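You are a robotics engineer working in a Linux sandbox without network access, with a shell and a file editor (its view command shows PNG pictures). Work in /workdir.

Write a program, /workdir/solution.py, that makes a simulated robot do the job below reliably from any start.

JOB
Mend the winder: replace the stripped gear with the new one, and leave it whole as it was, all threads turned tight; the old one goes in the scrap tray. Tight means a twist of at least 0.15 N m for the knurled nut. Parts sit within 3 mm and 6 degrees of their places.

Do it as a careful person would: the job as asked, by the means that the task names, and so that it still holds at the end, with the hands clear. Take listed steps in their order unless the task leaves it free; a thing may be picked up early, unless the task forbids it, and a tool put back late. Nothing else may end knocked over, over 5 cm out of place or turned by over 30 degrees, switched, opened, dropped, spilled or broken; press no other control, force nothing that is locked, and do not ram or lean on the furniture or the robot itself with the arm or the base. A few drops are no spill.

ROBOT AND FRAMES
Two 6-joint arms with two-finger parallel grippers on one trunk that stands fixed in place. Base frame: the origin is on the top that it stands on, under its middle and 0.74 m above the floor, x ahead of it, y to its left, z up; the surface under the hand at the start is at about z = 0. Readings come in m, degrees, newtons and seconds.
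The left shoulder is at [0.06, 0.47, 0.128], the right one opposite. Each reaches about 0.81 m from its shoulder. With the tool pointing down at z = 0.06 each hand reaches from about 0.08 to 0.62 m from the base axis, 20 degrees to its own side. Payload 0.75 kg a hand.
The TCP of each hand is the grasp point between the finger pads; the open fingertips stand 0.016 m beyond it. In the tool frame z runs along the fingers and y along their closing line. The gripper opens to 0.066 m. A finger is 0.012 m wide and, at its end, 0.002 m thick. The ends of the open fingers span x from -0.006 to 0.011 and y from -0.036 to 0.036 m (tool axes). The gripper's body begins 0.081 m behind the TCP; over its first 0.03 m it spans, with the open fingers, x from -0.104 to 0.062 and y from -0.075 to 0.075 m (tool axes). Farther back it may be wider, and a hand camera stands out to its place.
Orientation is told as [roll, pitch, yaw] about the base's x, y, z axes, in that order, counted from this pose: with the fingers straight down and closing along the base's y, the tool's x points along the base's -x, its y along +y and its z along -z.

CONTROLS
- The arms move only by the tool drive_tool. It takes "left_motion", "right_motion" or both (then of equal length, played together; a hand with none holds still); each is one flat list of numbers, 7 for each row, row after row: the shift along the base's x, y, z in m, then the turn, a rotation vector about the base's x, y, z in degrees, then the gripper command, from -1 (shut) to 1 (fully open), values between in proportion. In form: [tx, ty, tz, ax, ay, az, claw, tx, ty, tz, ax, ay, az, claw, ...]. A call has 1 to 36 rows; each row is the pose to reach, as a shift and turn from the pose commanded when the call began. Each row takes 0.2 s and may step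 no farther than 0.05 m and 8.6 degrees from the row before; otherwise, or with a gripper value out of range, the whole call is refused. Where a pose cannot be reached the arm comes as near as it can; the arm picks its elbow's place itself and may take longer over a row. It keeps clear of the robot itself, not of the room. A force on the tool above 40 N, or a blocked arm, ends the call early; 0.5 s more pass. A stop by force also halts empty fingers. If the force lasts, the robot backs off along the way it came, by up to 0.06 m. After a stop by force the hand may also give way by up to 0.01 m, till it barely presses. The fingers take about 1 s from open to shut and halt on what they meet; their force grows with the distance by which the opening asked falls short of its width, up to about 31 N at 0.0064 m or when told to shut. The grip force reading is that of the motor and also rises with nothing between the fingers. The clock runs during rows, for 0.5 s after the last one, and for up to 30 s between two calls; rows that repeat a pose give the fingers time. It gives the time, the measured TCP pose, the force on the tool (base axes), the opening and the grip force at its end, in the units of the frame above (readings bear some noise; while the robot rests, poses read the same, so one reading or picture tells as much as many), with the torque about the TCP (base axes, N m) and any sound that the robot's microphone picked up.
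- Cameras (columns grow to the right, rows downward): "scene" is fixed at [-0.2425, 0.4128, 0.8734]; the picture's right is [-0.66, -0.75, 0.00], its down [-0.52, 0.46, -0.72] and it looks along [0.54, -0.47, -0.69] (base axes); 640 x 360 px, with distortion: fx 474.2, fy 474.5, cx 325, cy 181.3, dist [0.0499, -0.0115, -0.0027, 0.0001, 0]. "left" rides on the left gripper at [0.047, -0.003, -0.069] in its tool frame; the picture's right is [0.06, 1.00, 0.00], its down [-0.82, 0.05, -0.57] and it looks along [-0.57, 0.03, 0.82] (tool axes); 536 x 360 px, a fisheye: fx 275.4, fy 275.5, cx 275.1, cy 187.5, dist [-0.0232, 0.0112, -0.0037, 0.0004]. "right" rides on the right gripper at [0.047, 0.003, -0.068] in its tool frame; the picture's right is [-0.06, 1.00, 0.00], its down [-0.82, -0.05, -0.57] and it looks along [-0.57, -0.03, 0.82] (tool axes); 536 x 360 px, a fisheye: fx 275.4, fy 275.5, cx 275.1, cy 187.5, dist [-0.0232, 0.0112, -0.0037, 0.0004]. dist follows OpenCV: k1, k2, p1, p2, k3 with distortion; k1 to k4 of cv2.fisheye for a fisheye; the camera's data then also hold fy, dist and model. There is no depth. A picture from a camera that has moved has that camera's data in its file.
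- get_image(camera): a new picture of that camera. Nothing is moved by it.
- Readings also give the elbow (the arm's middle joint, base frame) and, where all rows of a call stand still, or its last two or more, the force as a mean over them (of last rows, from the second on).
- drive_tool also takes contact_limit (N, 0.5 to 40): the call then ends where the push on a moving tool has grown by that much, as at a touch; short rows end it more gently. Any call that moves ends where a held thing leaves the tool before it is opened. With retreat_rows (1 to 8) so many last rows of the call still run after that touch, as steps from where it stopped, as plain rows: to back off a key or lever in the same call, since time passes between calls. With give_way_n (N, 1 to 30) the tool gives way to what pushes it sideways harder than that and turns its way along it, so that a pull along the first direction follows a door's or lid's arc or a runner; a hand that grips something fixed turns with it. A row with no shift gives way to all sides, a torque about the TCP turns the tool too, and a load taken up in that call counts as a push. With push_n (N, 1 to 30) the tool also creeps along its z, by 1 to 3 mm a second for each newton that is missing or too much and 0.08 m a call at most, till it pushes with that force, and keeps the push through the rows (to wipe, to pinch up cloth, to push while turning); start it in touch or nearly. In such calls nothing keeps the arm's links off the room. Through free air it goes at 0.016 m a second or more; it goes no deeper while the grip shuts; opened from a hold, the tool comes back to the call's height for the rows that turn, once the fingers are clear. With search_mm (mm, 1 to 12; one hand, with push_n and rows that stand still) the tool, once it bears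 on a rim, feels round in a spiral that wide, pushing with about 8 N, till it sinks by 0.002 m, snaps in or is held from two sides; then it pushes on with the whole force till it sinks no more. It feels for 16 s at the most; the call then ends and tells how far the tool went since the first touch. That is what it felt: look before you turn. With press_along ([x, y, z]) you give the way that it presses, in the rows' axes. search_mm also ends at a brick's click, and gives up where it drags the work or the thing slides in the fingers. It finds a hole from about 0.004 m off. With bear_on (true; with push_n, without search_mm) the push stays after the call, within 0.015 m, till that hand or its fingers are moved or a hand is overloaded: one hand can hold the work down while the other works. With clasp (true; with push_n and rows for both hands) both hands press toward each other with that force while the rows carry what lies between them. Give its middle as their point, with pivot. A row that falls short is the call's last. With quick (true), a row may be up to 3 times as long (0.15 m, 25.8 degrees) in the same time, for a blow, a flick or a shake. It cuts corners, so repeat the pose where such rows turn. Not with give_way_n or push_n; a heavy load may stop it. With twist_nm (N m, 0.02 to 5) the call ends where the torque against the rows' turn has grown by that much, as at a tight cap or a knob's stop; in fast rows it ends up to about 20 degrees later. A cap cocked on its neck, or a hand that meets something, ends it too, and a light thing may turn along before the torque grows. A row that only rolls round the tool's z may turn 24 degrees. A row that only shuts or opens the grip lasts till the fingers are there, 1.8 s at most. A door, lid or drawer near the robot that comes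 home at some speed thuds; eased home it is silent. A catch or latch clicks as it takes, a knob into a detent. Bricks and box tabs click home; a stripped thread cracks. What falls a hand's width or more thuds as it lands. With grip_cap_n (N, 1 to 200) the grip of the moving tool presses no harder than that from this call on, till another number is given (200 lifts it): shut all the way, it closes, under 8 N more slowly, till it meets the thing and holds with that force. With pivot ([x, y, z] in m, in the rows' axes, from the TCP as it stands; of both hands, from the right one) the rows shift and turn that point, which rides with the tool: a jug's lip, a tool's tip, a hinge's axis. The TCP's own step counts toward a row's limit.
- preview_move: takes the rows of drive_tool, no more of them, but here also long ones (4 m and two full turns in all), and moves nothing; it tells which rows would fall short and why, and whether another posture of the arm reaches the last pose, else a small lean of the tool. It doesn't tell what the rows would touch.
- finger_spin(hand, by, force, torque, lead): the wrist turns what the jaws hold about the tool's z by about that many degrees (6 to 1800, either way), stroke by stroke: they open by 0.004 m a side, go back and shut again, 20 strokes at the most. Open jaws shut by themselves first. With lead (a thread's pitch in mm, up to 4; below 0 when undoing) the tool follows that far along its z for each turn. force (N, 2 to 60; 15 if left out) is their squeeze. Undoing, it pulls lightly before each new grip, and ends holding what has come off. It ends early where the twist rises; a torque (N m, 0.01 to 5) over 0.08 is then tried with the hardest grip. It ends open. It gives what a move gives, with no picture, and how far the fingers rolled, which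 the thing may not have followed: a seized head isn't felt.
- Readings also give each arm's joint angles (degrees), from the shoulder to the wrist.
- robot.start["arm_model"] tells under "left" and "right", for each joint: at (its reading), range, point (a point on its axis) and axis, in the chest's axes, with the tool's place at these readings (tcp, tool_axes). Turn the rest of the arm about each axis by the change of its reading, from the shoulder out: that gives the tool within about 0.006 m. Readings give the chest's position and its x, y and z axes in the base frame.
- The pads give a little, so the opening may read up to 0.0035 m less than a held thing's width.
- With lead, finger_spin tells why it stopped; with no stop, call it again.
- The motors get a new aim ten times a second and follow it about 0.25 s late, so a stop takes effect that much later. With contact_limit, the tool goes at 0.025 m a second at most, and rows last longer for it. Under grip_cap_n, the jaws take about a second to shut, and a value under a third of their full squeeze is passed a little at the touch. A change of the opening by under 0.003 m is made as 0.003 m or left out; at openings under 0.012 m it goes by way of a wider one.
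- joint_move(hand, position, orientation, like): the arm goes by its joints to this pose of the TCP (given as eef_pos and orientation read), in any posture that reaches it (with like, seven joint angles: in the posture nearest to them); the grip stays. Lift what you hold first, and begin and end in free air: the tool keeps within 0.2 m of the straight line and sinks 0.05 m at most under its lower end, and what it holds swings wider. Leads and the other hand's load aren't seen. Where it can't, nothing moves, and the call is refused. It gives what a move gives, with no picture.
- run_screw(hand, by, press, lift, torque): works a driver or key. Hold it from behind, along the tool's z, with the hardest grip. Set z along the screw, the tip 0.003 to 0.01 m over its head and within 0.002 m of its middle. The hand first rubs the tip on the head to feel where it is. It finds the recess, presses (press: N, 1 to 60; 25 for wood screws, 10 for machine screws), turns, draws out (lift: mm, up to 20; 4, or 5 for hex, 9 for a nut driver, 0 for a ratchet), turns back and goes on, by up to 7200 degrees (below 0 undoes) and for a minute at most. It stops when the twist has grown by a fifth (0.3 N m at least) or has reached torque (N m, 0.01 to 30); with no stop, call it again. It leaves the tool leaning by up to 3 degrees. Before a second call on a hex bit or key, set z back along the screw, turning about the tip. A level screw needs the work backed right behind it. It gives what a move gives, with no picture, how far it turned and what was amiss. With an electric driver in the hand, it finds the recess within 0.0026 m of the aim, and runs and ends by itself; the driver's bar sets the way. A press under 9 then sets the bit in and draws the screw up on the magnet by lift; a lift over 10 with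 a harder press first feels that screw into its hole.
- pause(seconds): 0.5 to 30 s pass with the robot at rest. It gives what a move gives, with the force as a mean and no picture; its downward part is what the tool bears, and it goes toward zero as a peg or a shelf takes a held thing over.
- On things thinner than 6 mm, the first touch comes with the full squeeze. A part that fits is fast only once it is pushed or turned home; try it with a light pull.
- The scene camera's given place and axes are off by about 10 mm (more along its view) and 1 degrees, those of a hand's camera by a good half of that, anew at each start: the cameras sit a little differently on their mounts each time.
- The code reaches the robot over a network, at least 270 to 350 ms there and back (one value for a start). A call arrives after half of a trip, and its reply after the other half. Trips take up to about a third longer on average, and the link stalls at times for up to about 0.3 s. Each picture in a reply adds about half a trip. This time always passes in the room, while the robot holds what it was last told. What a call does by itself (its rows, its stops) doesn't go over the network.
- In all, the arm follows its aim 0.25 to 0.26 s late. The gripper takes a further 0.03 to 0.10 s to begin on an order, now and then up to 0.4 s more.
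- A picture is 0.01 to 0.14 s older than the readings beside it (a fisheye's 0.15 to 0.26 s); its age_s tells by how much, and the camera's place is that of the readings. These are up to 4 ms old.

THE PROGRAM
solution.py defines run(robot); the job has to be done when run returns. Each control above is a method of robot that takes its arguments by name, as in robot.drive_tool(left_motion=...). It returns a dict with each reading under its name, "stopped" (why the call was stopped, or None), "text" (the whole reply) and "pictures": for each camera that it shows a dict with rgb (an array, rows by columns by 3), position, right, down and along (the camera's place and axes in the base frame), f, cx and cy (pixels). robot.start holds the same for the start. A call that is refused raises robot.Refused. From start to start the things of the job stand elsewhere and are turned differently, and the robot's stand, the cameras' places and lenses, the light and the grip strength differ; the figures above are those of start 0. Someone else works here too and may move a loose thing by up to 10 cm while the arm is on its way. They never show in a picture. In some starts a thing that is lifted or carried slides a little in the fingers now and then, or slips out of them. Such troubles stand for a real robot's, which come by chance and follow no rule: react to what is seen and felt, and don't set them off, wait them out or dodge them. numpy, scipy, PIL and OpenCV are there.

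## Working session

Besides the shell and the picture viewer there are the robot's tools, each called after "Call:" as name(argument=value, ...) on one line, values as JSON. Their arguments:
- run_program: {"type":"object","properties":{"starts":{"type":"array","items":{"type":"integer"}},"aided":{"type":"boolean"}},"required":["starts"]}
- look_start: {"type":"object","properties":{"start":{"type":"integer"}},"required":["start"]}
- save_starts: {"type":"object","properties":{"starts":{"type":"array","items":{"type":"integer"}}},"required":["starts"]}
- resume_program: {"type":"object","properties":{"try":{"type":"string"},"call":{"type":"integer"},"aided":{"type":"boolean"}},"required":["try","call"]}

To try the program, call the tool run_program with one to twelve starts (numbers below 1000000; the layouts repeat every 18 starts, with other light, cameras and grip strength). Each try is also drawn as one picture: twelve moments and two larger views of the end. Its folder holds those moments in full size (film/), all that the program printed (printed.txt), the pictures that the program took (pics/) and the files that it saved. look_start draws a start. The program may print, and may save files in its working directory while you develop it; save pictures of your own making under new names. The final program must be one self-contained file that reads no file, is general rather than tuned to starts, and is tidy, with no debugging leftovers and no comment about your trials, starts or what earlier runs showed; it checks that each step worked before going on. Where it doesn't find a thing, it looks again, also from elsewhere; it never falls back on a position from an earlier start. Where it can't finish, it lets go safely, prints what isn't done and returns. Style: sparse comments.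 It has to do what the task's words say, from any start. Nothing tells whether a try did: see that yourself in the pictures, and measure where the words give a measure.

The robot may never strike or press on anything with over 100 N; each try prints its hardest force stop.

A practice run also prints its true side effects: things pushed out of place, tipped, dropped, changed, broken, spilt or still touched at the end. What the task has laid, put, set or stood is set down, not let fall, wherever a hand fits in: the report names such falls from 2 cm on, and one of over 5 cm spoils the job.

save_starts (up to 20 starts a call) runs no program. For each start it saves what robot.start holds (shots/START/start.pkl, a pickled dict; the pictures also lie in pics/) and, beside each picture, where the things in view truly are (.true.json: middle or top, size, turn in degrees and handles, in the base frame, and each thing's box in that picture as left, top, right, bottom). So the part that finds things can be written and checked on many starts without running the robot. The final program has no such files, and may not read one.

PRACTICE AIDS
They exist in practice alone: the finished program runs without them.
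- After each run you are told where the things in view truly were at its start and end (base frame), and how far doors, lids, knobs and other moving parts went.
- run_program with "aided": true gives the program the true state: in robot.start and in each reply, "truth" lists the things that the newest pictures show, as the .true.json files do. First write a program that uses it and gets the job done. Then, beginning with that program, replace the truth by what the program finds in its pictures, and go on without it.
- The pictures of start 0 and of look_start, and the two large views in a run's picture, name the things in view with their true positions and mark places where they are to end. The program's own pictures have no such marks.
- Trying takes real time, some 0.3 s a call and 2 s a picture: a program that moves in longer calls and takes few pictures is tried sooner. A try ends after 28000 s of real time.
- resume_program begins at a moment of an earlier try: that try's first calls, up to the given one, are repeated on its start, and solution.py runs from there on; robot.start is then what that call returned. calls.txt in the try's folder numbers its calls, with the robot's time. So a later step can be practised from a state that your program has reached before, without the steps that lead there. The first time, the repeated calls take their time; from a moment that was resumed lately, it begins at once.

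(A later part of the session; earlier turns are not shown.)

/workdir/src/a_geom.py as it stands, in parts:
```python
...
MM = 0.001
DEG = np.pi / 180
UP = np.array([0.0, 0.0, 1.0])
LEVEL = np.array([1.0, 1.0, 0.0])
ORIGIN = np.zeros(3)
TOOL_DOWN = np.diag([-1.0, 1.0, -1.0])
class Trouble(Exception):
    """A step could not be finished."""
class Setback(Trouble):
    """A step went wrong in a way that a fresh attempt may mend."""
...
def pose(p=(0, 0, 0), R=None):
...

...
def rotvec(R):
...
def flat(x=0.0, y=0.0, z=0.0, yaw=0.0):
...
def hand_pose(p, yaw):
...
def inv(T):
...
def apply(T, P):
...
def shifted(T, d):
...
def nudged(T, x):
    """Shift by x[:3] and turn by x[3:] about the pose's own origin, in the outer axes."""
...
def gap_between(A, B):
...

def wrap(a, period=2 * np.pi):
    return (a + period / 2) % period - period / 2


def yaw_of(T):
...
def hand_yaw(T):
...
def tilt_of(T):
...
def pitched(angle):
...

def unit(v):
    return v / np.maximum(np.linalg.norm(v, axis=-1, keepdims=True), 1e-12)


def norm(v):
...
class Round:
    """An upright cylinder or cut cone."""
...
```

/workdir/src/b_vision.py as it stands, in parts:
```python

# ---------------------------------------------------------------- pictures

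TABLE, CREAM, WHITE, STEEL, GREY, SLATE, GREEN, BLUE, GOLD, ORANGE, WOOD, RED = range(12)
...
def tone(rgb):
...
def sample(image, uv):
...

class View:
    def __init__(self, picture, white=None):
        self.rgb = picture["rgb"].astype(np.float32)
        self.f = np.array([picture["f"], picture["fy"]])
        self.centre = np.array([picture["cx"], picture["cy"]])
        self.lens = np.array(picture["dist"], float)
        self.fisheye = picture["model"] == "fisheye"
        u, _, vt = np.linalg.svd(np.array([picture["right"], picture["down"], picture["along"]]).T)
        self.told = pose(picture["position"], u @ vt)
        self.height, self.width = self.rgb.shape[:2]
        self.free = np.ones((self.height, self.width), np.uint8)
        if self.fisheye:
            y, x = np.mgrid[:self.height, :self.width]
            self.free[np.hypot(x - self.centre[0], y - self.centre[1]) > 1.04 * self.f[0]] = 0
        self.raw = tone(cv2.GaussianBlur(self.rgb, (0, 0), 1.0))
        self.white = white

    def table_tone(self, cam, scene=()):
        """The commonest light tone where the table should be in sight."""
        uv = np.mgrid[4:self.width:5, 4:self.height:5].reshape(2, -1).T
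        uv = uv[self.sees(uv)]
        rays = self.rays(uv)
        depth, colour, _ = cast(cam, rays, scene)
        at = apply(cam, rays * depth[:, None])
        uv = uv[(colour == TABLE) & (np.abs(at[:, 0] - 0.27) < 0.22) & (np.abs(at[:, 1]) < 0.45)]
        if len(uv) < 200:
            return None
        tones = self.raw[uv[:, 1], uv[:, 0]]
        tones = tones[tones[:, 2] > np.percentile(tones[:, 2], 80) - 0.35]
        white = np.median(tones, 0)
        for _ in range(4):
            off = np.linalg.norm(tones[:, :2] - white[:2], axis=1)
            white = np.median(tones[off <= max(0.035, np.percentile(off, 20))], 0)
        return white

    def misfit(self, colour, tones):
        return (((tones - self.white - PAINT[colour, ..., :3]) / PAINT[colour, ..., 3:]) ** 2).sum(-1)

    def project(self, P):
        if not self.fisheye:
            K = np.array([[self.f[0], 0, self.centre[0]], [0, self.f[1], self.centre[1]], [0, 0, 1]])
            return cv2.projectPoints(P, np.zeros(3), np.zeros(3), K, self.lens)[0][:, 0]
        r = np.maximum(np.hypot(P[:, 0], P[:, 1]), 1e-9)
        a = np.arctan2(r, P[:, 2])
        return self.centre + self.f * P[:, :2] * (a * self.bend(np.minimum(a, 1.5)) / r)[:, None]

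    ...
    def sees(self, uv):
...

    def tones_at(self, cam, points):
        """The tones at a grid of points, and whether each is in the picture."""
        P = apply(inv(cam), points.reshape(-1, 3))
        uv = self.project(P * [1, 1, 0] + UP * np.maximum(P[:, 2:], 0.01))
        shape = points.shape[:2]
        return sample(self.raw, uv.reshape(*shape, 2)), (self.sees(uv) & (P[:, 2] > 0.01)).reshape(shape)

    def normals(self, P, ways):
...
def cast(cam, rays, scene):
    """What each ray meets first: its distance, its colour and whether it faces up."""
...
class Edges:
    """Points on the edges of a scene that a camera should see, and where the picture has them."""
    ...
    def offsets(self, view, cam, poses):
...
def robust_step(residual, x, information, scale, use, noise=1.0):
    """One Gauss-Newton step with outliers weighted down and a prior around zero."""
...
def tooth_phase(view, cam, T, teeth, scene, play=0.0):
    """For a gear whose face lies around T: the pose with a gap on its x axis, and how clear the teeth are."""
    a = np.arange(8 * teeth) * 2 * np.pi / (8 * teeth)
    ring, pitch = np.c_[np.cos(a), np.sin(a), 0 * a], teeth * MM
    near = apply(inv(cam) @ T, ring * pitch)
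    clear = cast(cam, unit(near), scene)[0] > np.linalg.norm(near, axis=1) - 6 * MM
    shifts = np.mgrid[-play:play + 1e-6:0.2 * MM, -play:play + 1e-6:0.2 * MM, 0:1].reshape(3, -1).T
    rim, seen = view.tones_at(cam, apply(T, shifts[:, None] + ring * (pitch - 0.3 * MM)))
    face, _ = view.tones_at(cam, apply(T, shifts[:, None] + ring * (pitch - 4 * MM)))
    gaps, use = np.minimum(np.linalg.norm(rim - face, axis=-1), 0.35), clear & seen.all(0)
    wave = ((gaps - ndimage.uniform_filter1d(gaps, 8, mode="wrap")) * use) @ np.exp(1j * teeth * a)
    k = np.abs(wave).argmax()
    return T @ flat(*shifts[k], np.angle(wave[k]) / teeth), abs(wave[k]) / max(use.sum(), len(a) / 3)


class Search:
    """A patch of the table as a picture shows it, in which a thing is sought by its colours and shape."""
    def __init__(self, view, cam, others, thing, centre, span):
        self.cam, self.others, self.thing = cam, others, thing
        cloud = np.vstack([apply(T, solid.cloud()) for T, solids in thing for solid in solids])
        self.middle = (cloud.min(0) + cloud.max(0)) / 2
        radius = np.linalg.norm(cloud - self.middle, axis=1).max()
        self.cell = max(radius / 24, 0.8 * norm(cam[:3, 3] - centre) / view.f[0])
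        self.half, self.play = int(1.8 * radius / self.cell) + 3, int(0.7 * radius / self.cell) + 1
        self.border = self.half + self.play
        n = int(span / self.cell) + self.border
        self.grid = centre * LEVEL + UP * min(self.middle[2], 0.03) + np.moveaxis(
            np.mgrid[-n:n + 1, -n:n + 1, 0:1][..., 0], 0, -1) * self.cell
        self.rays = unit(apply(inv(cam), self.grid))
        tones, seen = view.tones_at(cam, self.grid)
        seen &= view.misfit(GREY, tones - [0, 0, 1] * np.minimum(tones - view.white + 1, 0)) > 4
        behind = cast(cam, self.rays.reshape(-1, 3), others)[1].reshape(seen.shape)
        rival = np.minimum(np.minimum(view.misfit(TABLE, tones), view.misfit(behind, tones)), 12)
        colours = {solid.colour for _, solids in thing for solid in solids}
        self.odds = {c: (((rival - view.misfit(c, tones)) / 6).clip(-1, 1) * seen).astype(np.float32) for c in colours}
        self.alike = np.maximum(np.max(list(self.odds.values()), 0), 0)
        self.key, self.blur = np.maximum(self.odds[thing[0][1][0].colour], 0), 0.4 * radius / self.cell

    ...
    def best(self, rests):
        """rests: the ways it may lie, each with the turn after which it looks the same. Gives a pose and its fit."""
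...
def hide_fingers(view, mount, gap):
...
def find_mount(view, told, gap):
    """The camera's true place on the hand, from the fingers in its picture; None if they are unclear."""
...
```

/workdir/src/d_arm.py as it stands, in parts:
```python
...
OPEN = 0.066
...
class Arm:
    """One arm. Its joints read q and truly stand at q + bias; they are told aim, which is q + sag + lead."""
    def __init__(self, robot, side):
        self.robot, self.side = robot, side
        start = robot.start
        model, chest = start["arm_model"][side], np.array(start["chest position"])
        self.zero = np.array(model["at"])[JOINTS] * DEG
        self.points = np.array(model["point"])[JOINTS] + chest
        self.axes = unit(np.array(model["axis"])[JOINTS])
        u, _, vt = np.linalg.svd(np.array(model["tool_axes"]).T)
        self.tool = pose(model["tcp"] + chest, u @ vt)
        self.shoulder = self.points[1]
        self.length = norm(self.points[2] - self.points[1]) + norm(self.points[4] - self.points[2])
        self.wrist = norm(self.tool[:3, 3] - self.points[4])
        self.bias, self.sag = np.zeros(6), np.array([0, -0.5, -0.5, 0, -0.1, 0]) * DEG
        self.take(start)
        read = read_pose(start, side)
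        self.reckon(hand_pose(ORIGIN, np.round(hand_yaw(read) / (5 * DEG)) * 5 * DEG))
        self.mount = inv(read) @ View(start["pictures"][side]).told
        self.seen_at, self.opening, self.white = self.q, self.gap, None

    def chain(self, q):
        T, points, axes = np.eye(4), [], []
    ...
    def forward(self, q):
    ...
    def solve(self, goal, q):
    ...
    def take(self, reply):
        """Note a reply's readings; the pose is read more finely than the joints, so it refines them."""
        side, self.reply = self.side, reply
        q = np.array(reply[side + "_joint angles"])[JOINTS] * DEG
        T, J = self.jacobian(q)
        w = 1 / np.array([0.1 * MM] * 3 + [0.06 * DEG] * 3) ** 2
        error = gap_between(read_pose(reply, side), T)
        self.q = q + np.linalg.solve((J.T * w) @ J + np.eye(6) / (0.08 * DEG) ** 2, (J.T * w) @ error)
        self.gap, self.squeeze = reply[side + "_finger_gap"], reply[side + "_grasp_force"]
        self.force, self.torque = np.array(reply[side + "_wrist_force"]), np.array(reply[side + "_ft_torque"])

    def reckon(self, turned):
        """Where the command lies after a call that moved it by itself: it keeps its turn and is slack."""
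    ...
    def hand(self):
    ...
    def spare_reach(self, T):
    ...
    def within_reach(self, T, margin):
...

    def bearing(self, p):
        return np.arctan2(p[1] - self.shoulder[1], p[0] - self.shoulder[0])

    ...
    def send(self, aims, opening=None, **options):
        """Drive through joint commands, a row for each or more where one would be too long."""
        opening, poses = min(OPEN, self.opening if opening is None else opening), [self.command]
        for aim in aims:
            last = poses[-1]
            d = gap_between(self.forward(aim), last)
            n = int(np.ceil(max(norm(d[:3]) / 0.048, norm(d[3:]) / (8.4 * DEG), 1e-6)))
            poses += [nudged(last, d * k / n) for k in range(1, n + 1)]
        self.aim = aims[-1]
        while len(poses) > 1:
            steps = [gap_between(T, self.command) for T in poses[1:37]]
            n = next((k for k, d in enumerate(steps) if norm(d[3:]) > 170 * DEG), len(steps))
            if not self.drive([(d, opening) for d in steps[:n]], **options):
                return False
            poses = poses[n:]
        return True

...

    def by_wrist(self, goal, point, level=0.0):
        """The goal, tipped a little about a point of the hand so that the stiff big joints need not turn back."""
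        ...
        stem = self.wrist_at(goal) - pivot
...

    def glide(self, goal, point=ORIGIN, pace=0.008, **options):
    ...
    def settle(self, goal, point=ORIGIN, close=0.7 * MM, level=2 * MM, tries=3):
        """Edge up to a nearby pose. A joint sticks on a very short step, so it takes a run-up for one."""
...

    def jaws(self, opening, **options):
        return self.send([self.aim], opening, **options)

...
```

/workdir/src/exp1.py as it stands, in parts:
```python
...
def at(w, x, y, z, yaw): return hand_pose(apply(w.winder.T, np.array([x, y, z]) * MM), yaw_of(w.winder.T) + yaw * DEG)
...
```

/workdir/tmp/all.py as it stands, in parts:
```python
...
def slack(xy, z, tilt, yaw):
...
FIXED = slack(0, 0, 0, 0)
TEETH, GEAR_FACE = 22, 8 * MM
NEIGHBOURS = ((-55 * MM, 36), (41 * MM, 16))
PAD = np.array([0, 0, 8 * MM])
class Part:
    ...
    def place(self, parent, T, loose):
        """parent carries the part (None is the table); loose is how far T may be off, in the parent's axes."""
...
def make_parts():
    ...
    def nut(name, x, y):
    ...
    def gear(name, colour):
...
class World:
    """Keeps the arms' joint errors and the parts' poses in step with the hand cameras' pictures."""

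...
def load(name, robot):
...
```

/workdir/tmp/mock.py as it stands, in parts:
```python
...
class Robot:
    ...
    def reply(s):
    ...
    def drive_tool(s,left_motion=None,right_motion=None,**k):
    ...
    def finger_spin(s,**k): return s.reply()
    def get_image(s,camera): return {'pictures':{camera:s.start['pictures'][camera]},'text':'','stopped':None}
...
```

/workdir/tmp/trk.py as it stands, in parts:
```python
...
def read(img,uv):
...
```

View /workdir/tmp/a.png

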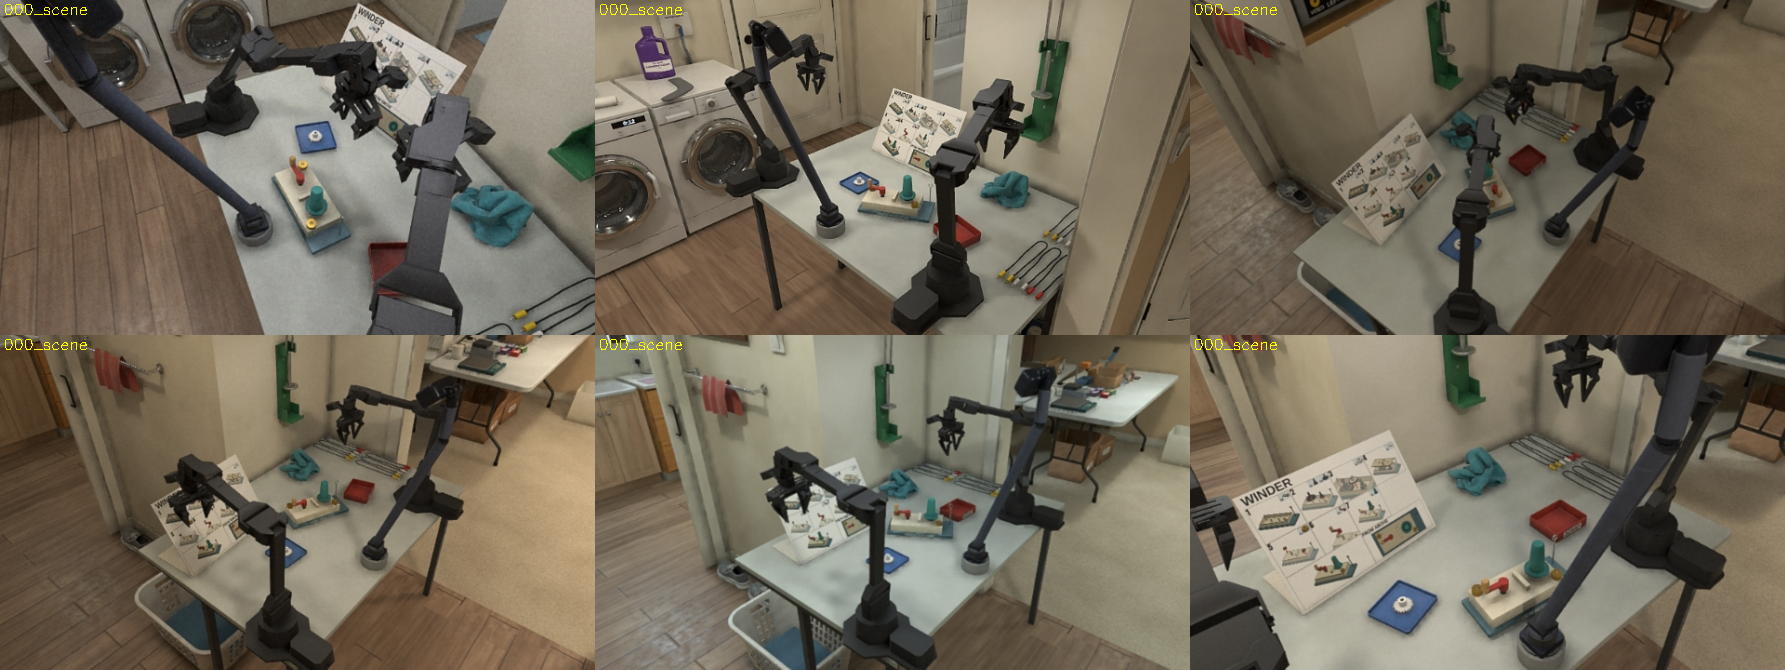

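```bash
cd /workdir && python - <<'E'
s=open('src/b_vision.py').read()
s=s.replace('''        seen &= view.misfit(GREY, tones - [0, 0, 1] * np.minimum(tones - view.white + 1, 0)) > 4
''','')
a=s.index("class View:"); b=s.index("    def table_tone")
s=s[:a]+'''class View:
    """A picture from a hand's fisheye camera."""

    def __init__(self, picture, white=None):
        self.rgb = picture["rgb"].astype(np.float32)
        self.f = np.array([picture["f"], picture["fy"]])
        self.centre = np.array([picture["cx"], picture["cy"]])
        self.lens = np.array(picture["dist"], float)
        u, _, vt = np.linalg.svd(np.array([picture["right"], picture["down"], picture["along"]]).T)
        self.told = pose(picture["position"], u @ vt)
        self.height, self.width = self.rgb.shape[:2]
        y, x = np.mgrid[:self.height, :self.width]
        self.free = (np.hypot(x - self.centre[0], y - self.centre[1]) < 1.04 * self.f[0]).astype(np.uint8)
        self.raw = tone(cv2.GaussianBlur(self.rgb, (0, 0), 1.0))
        self.white = white

'''+s[b:]
s=s.replace('''        if not self.fisheye:
            K = np.array([[self.f[0], 0, self.centre[0]], [0, self.f[1], self.centre[1]], [0, 0, 1]])
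            return cv2.projectPoints(P, np.zeros(3), np.zeros(3), K, self.lens)[0][:, 0]
''','')
s=s.replace('''        if not self.fisheye:
            return unit(np.c_[cv2.undistortPoints(m[:, None], np.eye(3), self.lens)[:, 0], np.ones(len(m))])
''','')
a=s.index("    def table_tone"); b=s.index("    def misfit")
s=s[:a]+'''    def table_tone(self, cam):
        """The commonest light tone where the table should be in sight."""
        tones, seen = self.tones_at(cam, lattice((0.08, -0.45), (0.48, 0.45), 0.005))
        tones = tones[seen]
        tones = tones[tones[:, 2] > np.percentile(tones[:, 2], 80) - 0.35]
        white = np.median(tones, 0)
        for _ in range(4):
            off = np.linalg.norm(tones[:, :2] - white[:2], axis=1)
            white = np.median(tones[off <= max(0.035, np.percentile(off, 20))], 0)
        return white

'''+s[b:]
s=s.replace('''    def tones_at(self, cam, points):
        """The tones at a grid of points, and whether each is in the picture."""
        P = apply(inv(cam), points.reshape(-1, 3))
        uv = self.project(P * [1, 1, 0] + UP * np.maximum(P[:, 2:], 0.01))
        shape = points.shape[:2]
        return sample(self.raw, uv.reshape(*shape, 2)), (self.sees(uv) & (P[:, 2] > 0.01)).reshape(shape)
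''','''    def tones_at(self, cam, points, image=None):
        """The tones at a grid of points, and whether each is in the picture."""
        uv, shape = self.project(apply(inv(cam), points.reshape(-1, 3))), points.shape[:2]
        return sample(self.raw if image is None else image, uv.reshape(*shape, 2)), self.sees(uv).reshape(shape)
''')
s=s.replace('''        n = int(span / self.cell) + self.border
        self.grid = centre * LEVEL + UP * min(self.middle[2], 0.03) + np.moveaxis(
            np.mgrid[-n:n + 1, -n:n + 1, 0:1][..., 0], 0, -1) * self.cell
''','''        span += self.border * self.cell
        self.grid = lattice((-span, -span), (span, span), self.cell) + centre * LEVEL + UP * min(self.middle[2], 0.03)
''')
s=s.replace('''    shifts = np.mgrid[-play:play + 1e-6:0.2 * MM, -play:play + 1e-6:0.2 * MM, 0:1].reshape(3, -1).T
''','''    shifts = lattice((-play, -play), (play, play), 0.2 * MM).reshape(-1, 3)
''')
open('src/b_vision.py','w').write(s)

s=open('src/a_geom.py').read()
s=s.replace('''def unit(v):''','''def raised(T, height):
    return shifted(T, UP * height)


def lattice(lo, hi, step):
    """A grid of points on the level z = 0."""
    x, y = np.meshgrid(*(np.arange(a, b + step / 2, step) for a, b in zip(lo, hi)), indexing="ij")
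    return np.dstack([x, y, 0 * x])


def unit(v):''')
open('src/a_geom.py','w').write(s)

s=open('src/d_arm.py').read()
s=s.replace('''        self.seen_at, self.opening, self.white = self.q, self.gap, None
''','''        self.seen_at, self.opening, self.white = self.q, self.gap, None
        self.rest = hand_pose((0.3, 0.95 * self.shoulder[1], 0.28), 0)
''')
s=s.replace('''        self.gap, self.squeeze = reply[side + "_finger_gap"], reply[side + "_grasp_force"]
        self.force, self.torque = np.array(reply[side + "_wrist_force"]), np.array(reply[side + "_ft_torque"])
''','''        self.gap = reply[side + "_finger_gap"]
        self.borne = reply.get(side + "_mean force", reply[side + "_wrist_force"])[2]
''')
a=s.index("    def bearing(self, p):")
s=s[:a]+'''    def leaning(self, T, most, margin=7 * MM):
        """The pose, with the fingers pointing outward as far as it takes to reach it."""
        pad, bearing = apply(T, PAD), self.bearing(T[:3, 3])
        for lean in np.arange(0, most + 1e-6, 0.25 * DEG):
            hinge = flat(*pad, bearing)
            leant = hinge @ pitched(-lean) @ inv(hinge) @ T
            if self.spare_reach(leant) > margin:
                break
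        return leant

    def bearing(self, p):
        return np.arctan2(p[1] - self.shoulder[1], p[0] - self.shoulder[0])

    def roll_at(self, T):
        return wrap(self.bearing(T[:3, 3]) - hand_yaw(T))

    def friction(self, q):
        """How far each joint trails its command while it moves; the shoulder's share grows with its load."""
        out = norm((self.chain(q)[1][4] - self.shoulder)[:2])
        return np.array([0.17, 0.05 + 1.5 * out, 0.45, 0.13, 0.14, 0.28]) * DEG

    def drive(self, rows, **options):
        """rows: shifts and turns from the present command, each with an opening. False if a twist ended it."""
        motion = [round(float(v), 5) for d, gap in rows for v in (*d[:3], *d[3:] / DEG, 2 * gap / OPEN - 1)]
        self.take(self.robot.drive_tool(**{self.side + "_motion": motion}, **options))
        self.opening, self.command = rows[-1][1], nudged(self.command, rows[-1][0])
        why = self.reply["stopped"]
        if why:
            self.reckon(self.forward(self.q + self.sag))
            if "twist_nm" not in options:
                raise Setback(why)
        return not why

    def send(self, aims, opening=None):
        """Drive through joint commands, a row for each or more where one would be too long."""
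        opening, poses = min(OPEN, self.opening if opening is None else opening), [self.command]
        for aim in aims:
            last = poses[-1]
            d = gap_between(self.forward(aim), last)
            n = int(np.ceil(max(norm(d[:3]) / 0.048, norm(d[3:]) / (8.4 * DEG), 1e-6)))
            poses += [nudged(last, d * k / n) for k in range(1, n + 1)]
        self.aim = aims[-1]
        while len(poses) > 1:
            steps = [gap_between(T, self.command) for T in poses[1:37]]
            n = next((k for k, d in enumerate(steps) if norm(d[3:]) > 170 * DEG), len(steps))
            self.drive([(d, opening) for d in steps[:n]])
            poses = poses[n:]

    def run(self, path, free=True, opening=None):
        """Take the joints through a path of readings, with their commands set ahead by the friction."""
        start = q = self.q
        lead, aims = self.lead.clip(-self.friction(q), self.friction(q)), []
        for goal in path:
            going = np.abs(goal - q) > 0.03 * DEG
            lead = np.where(going, np.sign(goal - q) * self.friction(goal), lead)
            q = np.where(going, goal, q)
            aims.append(q + lead + self.sag)
        self.send(aims, opening)
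        if free:
            slipped = np.abs(np.vstack([path, self.q]) - start).max(0) > 0.4 * DEG
            band = 2.5 * self.friction(q)
            self.sag = self.aim - self.q - np.where(slipped, lead, self.lead.clip(-band, band))

    def move(self, *goals, pace=0.03, **options):
        """Along straight lines through the goals."""
        path, T, q = [], self.hand, self.q + self.bias
        for goal in goals:
            d = gap_between(goal, T)
            n = int(np.ceil(max(norm(d[:3]) / pace, norm(d[3:]) / (7.5 * DEG), 1e-6)))
            for k in range(1, n + 1):
                q = self.solve(self.within_reach(nudged(T, d * k / n), 0.001), q)
                path.append(q - self.bias)
            T = goal
        self.run(path + path[-1:] * 2, **options)

    def between(self, start, goal, pace):
        """Even steps from pose to pose, turning the way that keeps the wrist's roll in its range."""
        yaws = hand_yaw(start), hand_yaw(goal)
        sweep = wrap(self.bearing(goal[:3, 3]) - self.bearing(start[:3, 3])) - self.roll_at(goal) + self.roll_at(start)
        tilts = [rotvec(T @ inv(hand_pose(ORIGIN, yaw))) for T, yaw in zip((start, goal), yaws)]
        shift, tip = goal[:3, 3] - start[:3, 3], tilts[1] - tilts[0]
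        n = int(np.ceil(max(norm(shift) / pace, norm(tip + UP * sweep) / (7.2 * DEG), 1e-6)))
        return [nudged(hand_pose(start[:3, 3] + t * shift, yaws[0] + t * sweep), np.r_[ORIGIN, tilts[0] + t * tip])
                for t in np.linspace(0, 1, n + 1)]

    def cloud(self, opening):
        """Points on the underside of the fingers, the camera and the gripper's body, in the tool frame."""
        y = opening / MM / 2
        points = [(x, side * out, z) for x in (-8, 8) for side in (-1, 1)
                  for out, z in ((y, 16), (y + 12, -22), (y + 40, -45))]
        points += [(x, y, -55) for x in (30, 65) for y in (-18, 18)]
        points += [(x, y, -81) for x in range(-100, 61, 32) for y in (-60, -20, 20, 60)]
        return np.array(points) * MM

'''+s[s.index("    def by_wrist"):s.index("    def jaws")]+'''    def jaws(self, opening):
        self.send([self.aim], opening)

    def relax(self):
        self.send([self.q + self.sag] * 2)

    def roll(self, *steps, pace=23 * DEG, **options):
        """Steps about and along the wrist's own axis: each a reading for its roll, an opening and a depth."""
        axis, rows, last = self.command[:3, 2], [], self.aim[5]
        for angle, opening, depth in steps:
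            n = max(1, int(np.ceil(abs(angle - last) / pace)))
            rows += [(np.r_[axis * depth, axis * (a - self.aim[5])], opening) for a in np.linspace(last, angle, n + 1)[1:]]
            last = angle
        done = self.drive(rows, **options)
        if done:
            self.aim = self.solve(self.command, np.r_[self.aim[:5], last])
        return done

    def spin(self, **options):
        self.take(self.robot.finger_spin(hand=self.side, **options))
        self.reckon(self.command @ flat(yaw=hand_yaw(self.command) - hand_yaw(self.forward(self.q + self.sag))))
        self.opening = self.gap
        return self.reply["text"]
'''
s=s.replace("        return False\n\n    def jaws","        return False\n\n    def jaws")
open('src/d_arm.py','w').write(s)
E
cat > src/e_world.py <<'E'


# ---------------------------------------------------------------- what is where

TIP = pose((0, 0, 0.014))
NEAR, WIDE = (8, 5, 3, 2.5), (14, 10, 7, 5, 3, 2.5)


class Table:
    """Which cells of the table top the cameras have seen bare."""

    cell = 5 * MM
    grid = lattice((-0.1, -0.7), (0.7, 0.7), cell)

    def __init__(self):
        self.bare, self.taken = np.zeros((2, *self.grid.shape[:2]), bool)

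    def note(self, view, cam, scene):
        light = view.raw[..., 2]
        plain = (view.misfit(TABLE, view.raw) < 12) & (np.abs(light - cv2.medianBlur(light, 5)) < 0.04)
        plain &= cv2.morphologyEx(light, cv2.MORPH_GRADIENT, np.ones((3, 3))) < 0.13
        plain, seen = view.tones_at(cam, self.grid, cv2.blur(plain.astype(np.float32), (3, 3)))
        ways = apply(inv(cam), self.grid)
        seen = ndimage.binary_erosion(seen, iterations=2) & (np.linalg.norm(ways, axis=2) < 1.6 * cam[2, 3])
        seen &= cast(cam, unit(ways.reshape(-1, 3)), scene)[1].reshape(seen.shape) == TABLE
        self.bare |= seen & (plain > 0.5)
        self.taken |= seen & (plain < 0.5)

    def cells(self, points):
        index = np.round((points[..., :2] - self.grid[0, 0, :2]) / self.cell).astype(int)
        return tuple(np.moveaxis(index.clip(0, np.array(self.bare.shape) - 1), -1, 0))

    def heights(self, clouds, margin):
        """The height of whatever stands within the margin of each cell; what was not seen bare counts as low clutter."""
        top = np.where(self.bare & ~self.taken, -1.0, 0.04)
        for cloud in clouds:
            np.maximum.at(top, self.cells(cloud), cloud[:, 2])
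        return ndimage.maximum_filter(top, 2 * round(margin / self.cell) + 1)


class World:
    """Keeps the arms' joint errors and the parts' poses in step with the hand cameras' pictures."""

    def __init__(self, robot):
        self.robot, self.table = robot, Table()
        self.arms = self.left, self.right = Arm(robot, "left"), Arm(robot, "right")
        self.parts = make_parts()
        (self.winder, self.cone, self.crank, self.cone_nut, self.crank_nut, self.cover,
         self.old, self.new, self.scrap, self.spares) = self.parts
        self.nuts = self.cone_nut, self.crank_nut
        for part in self.parts[1:7]:
            part.place(self.winder, part.home, slack(0, 0.5, 0, 2) if part is self.crank else FIXED)
        # Covariance of each arm's joint and camera errors, and of the winder's x, y and yaw.
        one = np.r_[np.array([1.5, 1.5, 1.5, 2.5, 3, 2.5]) * DEG, 0.7 * MM, 0.7 * MM, 0.5 * DEG, 0.5 * DEG]
        self.doubt = np.diag(np.r_[one, one, 0, 0, 0] ** 2)

    def where(self, thing):
        if thing is None:
            return np.eye(4)
        return thing.hand if isinstance(thing, Arm) else self.where(thing.parent) @ thing.T

    def hand_over(self, part, parent, loose):
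        part.place(parent, inv(self.where(parent)) @ self.where(part), loose * [1, 1, 1, 1, 1, bool(part.period)])

    def known(self, *without):
        return [part for part in self.parts if part.T is not None and part not in without and part.parent not in without
                and (part.parent is not self.winder or self.winder.T is not None)]

    def scene(self, *without):
        return [(self.where(part), part.solids) for part in self.known(*without)]

    def clouds(self, *without):
        return [apply(self.where(part), part.cloud) for part in self.known(*without)]

    def held(self, arm):
        return next((part for part in self.parts if part.parent is arm), None)

    def jolt(self, shift=2 * MM, twist=1 * DEG):
        """The winder stands loose and may have moved by about this much."""
        self.doubt[20:, 20:] += np.diag([shift, shift, twist]) ** 2

    def picture(self, arm):
        view = View(self.robot.get_image(camera=arm.side)["pictures"][arm.side], arm.white)
        if arm.white is None:
            mount = find_mount(view, arm.mount, arm.gap)
            if mount is None:
                raise Setback(f"the {arm.side} camera does not show its fingers clearly")
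            arm.mount = mount
        hide_fingers(view, arm.mount, arm.gap)
        if arm.white is None:
            view.white = arm.white = view.table_tone(arm.hand @ arm.mount)
        return view

    def fit(self, arm, view, wanted, reaches):
        """Fit arm, winder and loose parts to a picture. Gives each part's share of edges found, and a way to keep the fit."""
        known, own = self.known(), slice(0, 6) if arm is self.left else slice(10, 16)
        loose = [part for part in wanted if part.slack.any()]
        prior = np.diag(np.concatenate([np.zeros(23)] + [part.slack[part.slack > 0] for part in loose]) ** 2)
        prior[:23, :23] = self.doubt
        prior[own, own] += np.eye(6) * (0.08 * DEG + min(0.012 * np.abs(arm.q - arm.seen_at)[:3].sum(), 0.5 * DEG)) ** 2
        prior[20:23, 20:23] += np.diag([0.2 * MM, 0.2 * MM, 0.1 * DEG]) ** 2
        information = np.linalg.inv(prior)
        arms_before, before = [(a.bias, a.mount) for a in self.arms], {part: part.T for part in known}

        def put(x):
            for a, (bias, mount), y in zip(self.arms, arms_before, (x[:10], x[10:20])):
                a.bias = bias + y[:6]
                a.mount = nudged(TIP, np.r_[y[6:8], 0, y[8:10], 0]) @ inv(TIP) @ mount
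            self.winder.T, k = nudged(before[self.winder], np.r_[x[20:22], 0, 0, 0, x[22]]), 23
            for part in loose:
                d, free = np.zeros(6), part.slack > 0
                d[free], k = x[k:k + free.sum()], k + free.sum()
                part.T = nudged(before[part], d)
            return arm.hand @ arm.mount, [self.where(part) for part in known]

        def keep():
            put(x)
            if shares.get(self.winder, 0):
                self.doubt, arm.seen_at = np.linalg.inv(H)[:23, :23], arm.q

        x = np.zeros(len(prior))
        for reach in reaches:
            edges = Edges(view, put(x)[0], self.scene(), [known.index(part) for part in wanted], reach)
            x, H = robust_step(lambda y: edges.offsets(view, *put(y)), x, information, 0.25 * reach, edges.found)
        good = edges.found & (np.abs(edges.offsets(view, *put(x))) < 1.2)
        put(0 * x)
        shares = {}
        for part in wanted:
            mine = np.isin(edges.owner, [i for i, p in enumerate(known) if part in (p, p.parent)])
            if mine.sum() >= 10:
                shares[part] = good[mine].mean()
        self.sight = view, edges, shares
        return shares, keep

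    def look(self, arm, view, *parts, reaches=None):
        """Bring the scene in line with a picture; gives the parts that it shows where they were expected."""
        reaches = reaches or (WIDE if np.abs(arm.q - arm.seen_at).max() > 15 * DEG else NEAR)
        wanted = [part for part in self.known() if part in (self.winder, *parts) or part.parent in (self.winder, arm)]
        while wanted:
            shares, keep = self.fit(arm, view, wanted, reaches)
            astray = [part for part, share in shares.items() if share < 0.5]
            if not astray:
                keep()
                return {part for part in shares} | {gear for gear in {self.old, self.new} & set(parts)
                                                    if self.find_teeth(arm, view, gear)}
            wanted = [part for part in wanted if part not in astray and part.parent not in astray]
        return set()

    def find_teeth(self, arm, view, gear):
        face = pose(UP * GEAR_FACE)
        T, clear = tooth_phase(view, arm.hand @ arm.mount, self.where(gear) @ face, TEETH, self.scene(), 2 * MM)
        if clear > 0.025:
            gear.T = inv(self.where(gear.parent)) @ T @ inv(face)
        return clear > 0.025

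    def search(self, arm, view, part, span):
        """Seek a part anywhere within the span of its last place, or of the camera if it has none."""
        cam, before = arm.hand @ arm.mount, (part.parent, part.T, part.slack)
        centre = cam[:3, 3] if part.T is None else self.where(part)[:3, 3]
        thing = [(np.eye(4), part.solids)] + [(p.T, p.solids) for p in self.parts if p.parent is part]
        T, fit = Search(view, cam, self.scene(part), thing, centre, span).best([(part.rest, part.period)])
        if fit < 0.35:
            return False
        if part is self.winder:
            part.T = T
            self.jolt(0.05, 10 * DEG)
        else:
            part.place(None, T, slack(6, 6, 3, 6 * bool(part.period)))
        if part not in self.look(arm, view, part, reaches=WIDE) and (fit < 0.5 or part is self.winder):
            part.place(*before)
            return False
        return True
E
cat > src/f_job.py <<'E'


# ---------------------------------------------------------------- moving about

LOOKOUTS = [(0.20, 0.12, 0), (0.36, 0.28, 0), (0.20, 0.36, 0), (0.30, 0.12, -60), (0.26, 0.20, -130), (0.40, 0.42, 0)]
SWING = 160 * DEG
NUT_OPENING = 37 * MM
TWIST = 0.24


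class Job(World):
    def __init__(self, robot):
        super().__init__(robot)
        self.busy = set(self.arms)

    def use(self, arm):
        for other in self.busy - {arm}:
            self.withdraw(other)
        self.busy.add(arm)

    def withdraw(self, arm):
        self.travel(arm, arm.rest, OPEN)
        self.busy.discard(arm)

    def overlap(self, points, heights):
        """How far the deepest of the points lies under the top of things."""
        return (heights[self.table.cells(points)] - points[..., 2]).max(-1)

    def travel(self, arm, goal, opening=None):
        """Over to a pose, no higher than it takes to clear what lies on the way."""
        part = self.held(arm)
        points = arm.cloud(max(arm.gap, opening or 0))
        if part:
            points = np.vstack([points, apply(part.T, part.cloud)])
        heights = np.maximum(self.table.heights(self.clouds(arm), 25 * MM), 0)
        pace = 0.025 if part else 0.04
        way = arm.between(arm.hand, goal, pace)
        levels = np.array([T[2, 3] for T in way])
        needed = levels + [self.overlap(apply(T, points), heights) + 18 * MM for T in way]
        needed = np.maximum(ndimage.maximum_filter1d(needed, 3), levels)
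        needed = np.minimum(np.maximum.accumulate(needed), np.maximum.accumulate(needed[::-1])[::-1])
        way = [arm.within_reach(raised(T, z - T[2, 3]), 4 * MM) for T, z in zip(way, needed)]
        if opening is not None and needed[0] > levels[0] + 2 * MM and opening > arm.gap + 3 * MM:
            arm.move(way[0])
        arm.move(*way[needed[0] < levels[0] + 2 * MM:], *[goal] * int(needed[-1] > levels[-1]), pace=1.2 * pace, opening=opening)

    def lower(self, arm, goal, enough, push=8.0, steps=5):
        """Down to the goal and on, till the hand is at the height that is enough (True) or bears on something."""
        for k in range(steps):
            target = raised(goal, -3 * MM * k)
            arm.glide(target, pace=5 * MM, free=False)
            if arm.hand[2, 3] < enough:
                return True
            if arm.borne > push and arm.hand[2, 3] > target[2, 3] + 1.5 * MM:
                break
        return False

    # ------------------------------------------------------------ finding

    def lookout(self, arm, x, y, yaw):
        side = np.sign(arm.shoulder[1])
        return hand_pose((x, side * y, 0.3), side * yaw * DEG)

    def survey(self, arm, things, views):
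        """Look over one side of the table: the camera's place, the winder, that side's things and its bare room."""
        self.use(arm)
        things, steady = [self.winder, *things], False
        for n, spot in enumerate(LOOKOUTS):
            if n >= views and not things:
                return
            self.travel(arm, self.lookout(arm, *spot), OPEN)
            try:
                view = self.picture(arm)
            except Setback:
                continue
            if steady:
                self.look(arm, view)
            for part in list(things):
                if (steady or part is self.winder) and self.search(arm, view, part, 0.3):
                    things.remove(part)
                    steady = True
            if steady:
                self.table.note(view, arm.hand @ arm.mount, self.scene())
        if self.winder in things:
            raise Trouble(f"the {arm.side} hand's camera did not find the winder")

    def see(self, arm, part, mounted=False):
        """Look at a part, and at the winder if the part is on it or meant for it; if either has moved, seek it nearby."""
        view = self.picture(arm)
        seen = self.look(arm, view, part)
        if (mounted or part.parent is self.winder) and self.winder not in seen:
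            if not self.search(arm, view, self.winder, 0.12):
                return False
            seen = self.look(arm, view, part)
        if part in seen or part.parent is self.winder:
            return True
        if part.parent is not arm:
            return self.search(arm, view, part, 0.12)
        usual, part.slack = part.slack, 4 * part.slack
        seen, part.slack = self.look(arm, view, part, reaches=(20, 16) + WIDE), usual
        return part in seen

    def find(self, part):
        """Seek a part that is not where it was: from over its last place first, then from all the lookouts."""
        part = self.winder if part.parent is self.winder else part
        last = self.where(part)[:3, 3] if part.T is not None else None
        arms = sorted(self.arms, key=lambda a: a not in self.busy)
        spots = [(arm, self.lookout(arm, *spot), 0.45) for arm in arms for spot in LOOKOUTS]
        if last is not None:
            arm = arms[0]
            near = [hand_pose(last * LEVEL + UP * 0.22, arm.bearing(last) + yaw * DEG) for yaw in (0, 110, -110)]
            spots = [(arm, arm.within_reach(shifted(T, T[:3, 0] * 0.02), 0.03), 0.2) for T in near] + spots
        for arm, T, span in spots:
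            self.use(arm)
            self.travel(arm, T, OPEN)
            view = self.picture(arm)
            self.look(arm, view)
            if self.search(arm, view, part, span):
                return
        raise Trouble(f"the {part.name} is nowhere to be seen")

    # ------------------------------------------------------------ picking up

    def upright_grip(self, part, T):
        return T @ part.grip @ pose(-UP * PAD[2] * -1, TOOL_DOWN) @ pose(-2 * PAD * 0)

    def arm_for(self, part, goal):
        """The arm with the more reach to spare where the part is and where it goes; the right one if both have enough."""
        def spare(arm):
            ends = [arm.leaning(self.grasp(part, T), 30 * DEG if part is self.new else 4 * DEG, 0.03)
                    for T in (self.where(part), goal) if T is not None]
            return min(0.05, *map(arm.spare_reach, ends)) + 2 * MM * (arm is self.right)

        arm = max(self.arms, key=spare)
        if spare(arm) < 4 * MM:
            raise Trouble(f"the {part.name} is out of reach")
        return arm

    def grasp(self, part, T, yaw=0.0, lean=0.0):
        return T @ part.grip @ flat(yaw=yaw) @ pitched(-lean) @ pose(R=TOOL_DOWN) @ pose(-PAD)

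    def choose_grip(self, arm, part, opening):
        """The hand's pose on the part: clear of other things, and with the wrist near the middle of its roll."""
        T, lean = self.where(part), 0.0
        if part.period:
            return self.grasp(part, np.eye(4))
        outward = arm.bearing(T[:3, 3]) - yaw_of(T)
        if part is self.new:
            over_pin = self.grasp(part, self.winder.T @ raised(part.home, 0.04))
            lean = np.pi - tilt_of(arm.leaning(over_pin, 30 * DEG, 0.025))
        if part.parent is self.winder:
            yaw = outward - SWING if part in self.nuts else np.pi + yaw_of(self.winder.T) - yaw_of(T)
            return self.grasp(part, np.eye(4), yaw, lean)
        heights, points = self.table.heights(self.clouds(part), 10 * MM), arm.cloud(opening)[4:]

        def cost(turned):
            return 0.01 * abs(turned) + max(0, self.overlap(apply(self.grasp(part, T, outward + turned, lean), points), heights))

        return self.grasp(part, np.eye(4), outward + min(np.arange(-135, 136, 15) * DEG, key=cost), lean)

    def approach(self, part, goal):
        """Bring an open hand round a part, wherever it is now."""
        opening = min(OPEN, part.width + (18 * MM if part is not self.cone else 24 * MM))
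        hover = part.cloud[:, 2].max() - part.grip[2, 3] + 26 * MM
        for _ in range(7):
            if part.T is None or part.slack is None:
                self.find(part)
            arm = self.arm_for(part, goal)
            self.use(arm)
            grip = self.choose_grip(arm, part, opening)

            def target():
                return arm.leaning(self.where(part) @ grip, 4 * DEG)

            planned = target()
            self.travel(arm, arm.within_reach(raised(planned, hover), 4 * MM), opening)
            if not self.see(arm, part):
                self.find(part)
            elif is_near(target(), planned, 15 * MM, 15 * DEG):
                planned = target()
                arm.move(arm.within_reach(raised(planned, 0.75 * hover), 4 * MM), planned, pace=0.012)
                if self.see(arm, part) and is_near(target(), planned, 6 * MM, 10 * DEG):
                    arm.settle(target(), PAD)
                    return arm, target
                arm.move(raised(arm.hand, hover))
        raise Trouble(f"the hand did not get round the {part.name}")

    def take(self, part, goal):
        arm, target = self.approach(part, goal)
        mounted = part.parent is self.winder
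        if mounted and part in self.nuts:
            self.undo(arm, part, target)
        arm.jaws(0)
        if abs(arm.gap - part.width) > 2.5 * MM:
            arm.jaws(min(OPEN, arm.gap + 20 * MM))
            raise Setback(f"the fingers missed the {part.name}")
        self.jolt()
        self.hand_over(part, arm, slack(1.5, 1.5, 1 if part in self.nuts else 2, 2))
        self.see(arm, part)
        rise = max(part.mouths) + 8 * MM - self.where(part)[2, 3] if mounted else 20 * MM
        arm.glide(arm.leaning(raised(arm.hand, rise), 4 * DEG, 3 * MM), free=False)
        if not self.see(arm, part):
            raise Setback(f"the {part.name} did not come along")
        return arm

    # ------------------------------------------------------------ setting down

    def choose_spot(self, arm, part, also_taken=()):
        """A bare place near the winder to lay a part, in easy reach and with room for the hand."""
        clouds = self.clouds(part, arm, *[p for p in (self.cone, self.crank) if p.parent is self.winder]) + list(also_taken)
        room = ndimage.distance_transform_edt(self.table.heights(clouds, 10 * MM) < 0) * self.table.cell
        heights = self.table.heights(clouds, 15 * MM)
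        home, spots = self.winder.T @ part.home, self.table.grid[::3, ::3].reshape(-1, 3)
        spots = spots[room[self.table.cells(spots)] > 0]
        outline = np.vstack([part.cloud, apply(part.grip, Round(0, 0, 0, 0, 1, 30).cloud())])
        choices = []
        for yaw in np.arange(-180, 180, 30) * DEG if part.period else [0]:
            lying = flat(yaw=yaw_of(home) + yaw) @ part.rest
            clear = room[self.table.cells(spots[:, None] + apply(lying, outline))].min(1)
            out = np.linalg.norm((spots + self.grasp(part, lying)[:3, 3] - arm.shoulder)[:, :2], axis=1)
            cost = (np.linalg.norm(spots - home[:3, 3], axis=1) + 8 * np.maximum(35 * MM - clear, 0) + 0.04 * abs(yaw)
                    + 4 * np.maximum(np.abs(out - 0.36) - 0.1, 0))
            choices += [(c, shifted(lying, p)) for c, p in zip(cost[clear > 0], spots[clear > 0])]
        for _, T in sorted(choices, key=lambda choice: choice[0])[:400]:
            G = self.grasp(part, T, 0 if part.period else arm.bearing(T[:3, 3]) - yaw_of(T))
            grip = inv(T) @ G
            way = arm.between(home @ grip, G, 0.03)
            by_pole = min(np.linalg.norm(apply(H @ inv(grip), part.cloud)[:, :2], axis=1).min() for H in way)
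            if (arm.spare_reach(G) > 0.03 and abs(arm.roll_at(G)) < 140 * DEG and by_pole > 0.06
                    and self.overlap(apply(G, arm.cloud(0.045)[4:]), heights) < -5 * MM):
                return T
        raise Trouble(f"there is no room to lay the {part.name}")

    def turned_for(self, arm, part, T, period):
        """The pose, turned by whole periods (any angle for 0) so that the wrist rolls least."""
        yaw = arm.roll_at(T @ inv(part.T))
        return T @ flat(yaw=yaw - wrap(yaw, period) if period else yaw)

    def set_down(self, arm, part, spot):
        """spot gives the part's resting pose; it is asked again after each look."""
        def goal():
            T = spot() if part.period else self.turned_for(arm, part, spot(), 0)
            return T @ inv(part.T)

        self.travel(arm, raised(goal(), 15 * MM))
        self.see(arm, part)
        G = goal()
        self.lower(arm, raised(G, -1 * MM), G[2, 3] - 15 * MM, 7, 7)
        self.let_go(arm, part, None)

    def let_go(self, arm, part, parent):
        arm.relax()
        self.hand_over(part, parent, slack(2, 2, 1.5, 3))
        arm.jaws(min(OPEN, arm.gap + 18 * MM))
        arm.move(arm.within_reach(raised(arm.hand, part.cloud[:, 2].max() - part.grip[2, 3] + 26 * MM), 4 * MM), pace=0.02)
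        return self.see(arm, part)

    def park(self, arm, part):
        kept = []
        if self.cover.parent is self.winder:
            kept = [apply(self.choose_spot(self.right, self.cover), self.cover.cloud)]
        spot = self.choose_spot(arm, part, kept)
        self.set_down(arm, part, lambda: spot)

    def discard(self, arm, part):
        self.travel(arm, self.turned_for(arm, part, raised(self.scrap.T, 0.07), 0) @ inv(part.T))
        if not self.see(arm, self.scrap):
            raise Setback("the scrap tray is not where it was")
        self.set_down(arm, part, lambda: flat(*apply(self.scrap.T, UP * 4 * MM)))

    # ------------------------------------------------------------ fitting

    def meshing_yaw(self, arm):
        """The turn of the middle gear that suits its neighbours' teeth as they stand."""
        view = self.picture(arm)
        self.look(arm, view)
        waves = []
        for x, teeth in NEIGHBOURS:
            face = self.winder.T @ flat(x, 0, 26 * MM)
            T, clear = tooth_phase(view, arm.hand @ arm.mount, face, teeth, self.scene(), 1 * MM)
            waves.append(-clear * np.exp(-1j * teeth * (yaw_of(T) - yaw_of(face))))
        self.waves = waves
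        return np.angle(sum(waves)) / TEETH

    def mount(self, arm, part):
        """Thread a held part onto its shafts and lower it as far as it goes by itself."""
        seat = part.home
        if not part.period:
            T = self.turned_for(arm, part, self.winder.T @ seat @ flat(yaw=self.mesh * (part is self.new)),
                                2 * np.pi / TEETH if part is self.new else 0)
            seat = inv(self.winder.T) @ T

        def goal(height):
            return arm.leaning(self.winder.T @ raised(seat, height - seat[2, 3]) @ inv(part.T), 4 * DEG, 4 * MM)

        def check():
            if not self.see(arm, part, mounted=True):
                raise Setback(f"the {part.name} or the winder is out of sight")

        self.travel(arm, goal(max(part.mouths) + 14 * MM))
        check()
        for mouth in part.mouths[part is self.new:]:
            for _ in range(5):
                arm.glide(goal(mouth + 3.5 * MM), part.T[:3, 3], free=mouth == part.mouths[0])
                for _ in range(3):
                    check()
                    if arm.settle(goal(mouth + 3.5 * MM), part.T[:3, 3], tries=0):
                        break
                    arm.settle(goal(mouth + 3.5 * MM), part.T[:3, 3])
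                if self.lower(arm, goal(mouth - 5 * MM), goal(mouth - 3 * MM)[2, 3]):
                    break
                self.jolt()
            else:
                arm.glide(goal(max(part.mouths) + 10 * MM), free=False)
                raise Setback(f"the {part.name} does not go on")
        return goal

    def put_on(self, arm, part):
        goal, home = self.mount(arm, part), part.home[2, 3]
        if part in self.nuts:
            self.lower(arm, goal(home + 5 * MM), goal(home - 2 * MM)[2, 3], 5, 3)
            arm.relax()
            self.see(arm, part, mounted=True)
            part.place(self.winder, raised(part.home, self.where(part)[2, 3] - home), slack(0.3, 1.5, 0, 0))
            arm.jaws(NUT_OPENING)
            self.tighten(arm, part)
            arm.move(arm.within_reach(raised(arm.hand, 0.03), 4 * MM), pace=0.02)
            return
        push = 30 if part in (self.cone, self.crank) else 7
        self.lower(arm, goal(home - 1 * MM), goal(home - 12 * MM)[2, 3], push, 12)
        self.jolt()
        self.let_go(arm, part, self.winder)

    # ------------------------------------------------------------ nuts

    def risen(self, arm, nut):
        """How high a nut stands over the cover; the open hand is set round it anew."""
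        nut.slack = slack(0.3, 1.5, 0, 0)
        self.jolt(1 * MM, 0.5 * DEG)
        self.see(arm, nut)
        height = nut.T[2, 3] - nut.home[2, 3]
        round_it = self.winder.T @ raised(nut.home, min(0.6 * height, 2 * MM))
        G = self.grasp(nut, round_it, hand_yaw(arm.hand) - yaw_of(round_it))
        arm.settle(arm.leaning(G, 4 * DEG), PAD, close=1.3 * MM, level=2 * MM, tries=2)
        return height

    def undo(self, arm, nut, target):
        for stroke in range(14):
            start = arm.aim[5]
            arm.roll((start, 0, 0), (-SWING, 0, 0), (-SWING, 0, 0), (-SWING, NUT_OPENING, 0), *[(SWING, NUT_OPENING, 0)] * 2)
            if self.risen(arm, nut) > 5.5 * MM and stroke >= 7:
                return
        raise Trouble(f"the {nut.name} does not come off")

    def tighten(self, arm, nut):
        for stroke in range(12):
            arm.roll(*[(-SWING, NUT_OPENING, 0)] * 2)
            if self.risen(arm, nut) < 1.5 * MM:
                break
            start, dip = arm.aim[5], 2 * MM
            turning = arm.roll((start, 0, 0), (start, 0, dip), (SWING, 0, dip), (SWING, 0, 0), twist_nm=0.15)
            arm.jaws(NUT_OPENING)
            if not turning:
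                break
        for _ in range(3):
            said = arm.spin(by=720, force=20, torque=TWIST, lead=1)
            self.risen(arm, nut)
            if "twist" in said or "tight" in said:
                break

    # ------------------------------------------------------------ the whole job

    def recover(self, part):
        """After a setback: lay the part aside if it is still held, else note that it has to be sought."""
        arm = part.parent
        if arm in self.arms:
            if arm.gap > 3 * MM:
                self.park(arm, part)
            else:
                part.place(None, flat(*self.where(part)[:2, 3]) @ part.rest, None)

    def handle(self, part, put, goal=None):
        for _ in range(4):
            try:
                return put(self.take(part, goal and goal()), part)
            except Setback as setback:
                print(f"{part.name}: {setback}")
                self.recover(part)
        raise Trouble(f"the {part.name} could not be moved")

    def step_survey(self):
        self.withdraw(self.left)
        self.survey(self.right, [self.scrap], 3)
        self.survey(self.left, [self.spares, self.new], 2)

    def step_scrap(self):
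        self.handle(self.old, self.discard, lambda: self.scrap.T)
        self.travel(self.right, hand_pose(apply(self.winder.T, (0, 0, 0.13)), yaw_of(self.winder.T) + np.pi / 2), OPEN)
        self.mesh = self.meshing_yaw(self.right)

    def steps(self):
        off = [self.cone, self.crank, self.cone_nut, self.crank_nut, self.cover]
        steps = [("look over the table", self.step_survey)]
        steps += [(f"take off the {p.name}", lambda p=p: self.handle(p, self.park)) for p in off]
        steps += [("lay the old gear in the scrap tray", self.step_scrap)]
        steps += [(f"fit the {p.name}", lambda p=p: self.handle(p, self.put_on, lambda: self.winder.T @ p.home))
                  for p in [self.new, *off[::-1]]]
        return steps + [("clear the hands", lambda: [self.withdraw(arm) for arm in list(self.busy)])]
E
python - <<'E'
s=open('/workdir/src/a_geom.py').read()
s=s.replace('''def wrap(a,''','''def is_near(A, B, distance, angle):
    d = gap_between(A, B)
    return norm(d[:3]) < distance and norm(d[3:]) < angle


def wrap(a,''')
open('/workdir/src/a_geom.py','w').write(s)
s=open('/workdir/src/f_job.py').read()
a=s.index("    def upright_grip"); b=s.index("    def arm_for")
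s=s[:a]+s[b:]
s=s.replace("def mount(self","def thread_on(self").replace("self.mount(arm, part)","self.thread_on(arm, part)")
open('/workdir/src/f_job.py','w').write(s)
E
```

```text
(no output)
```

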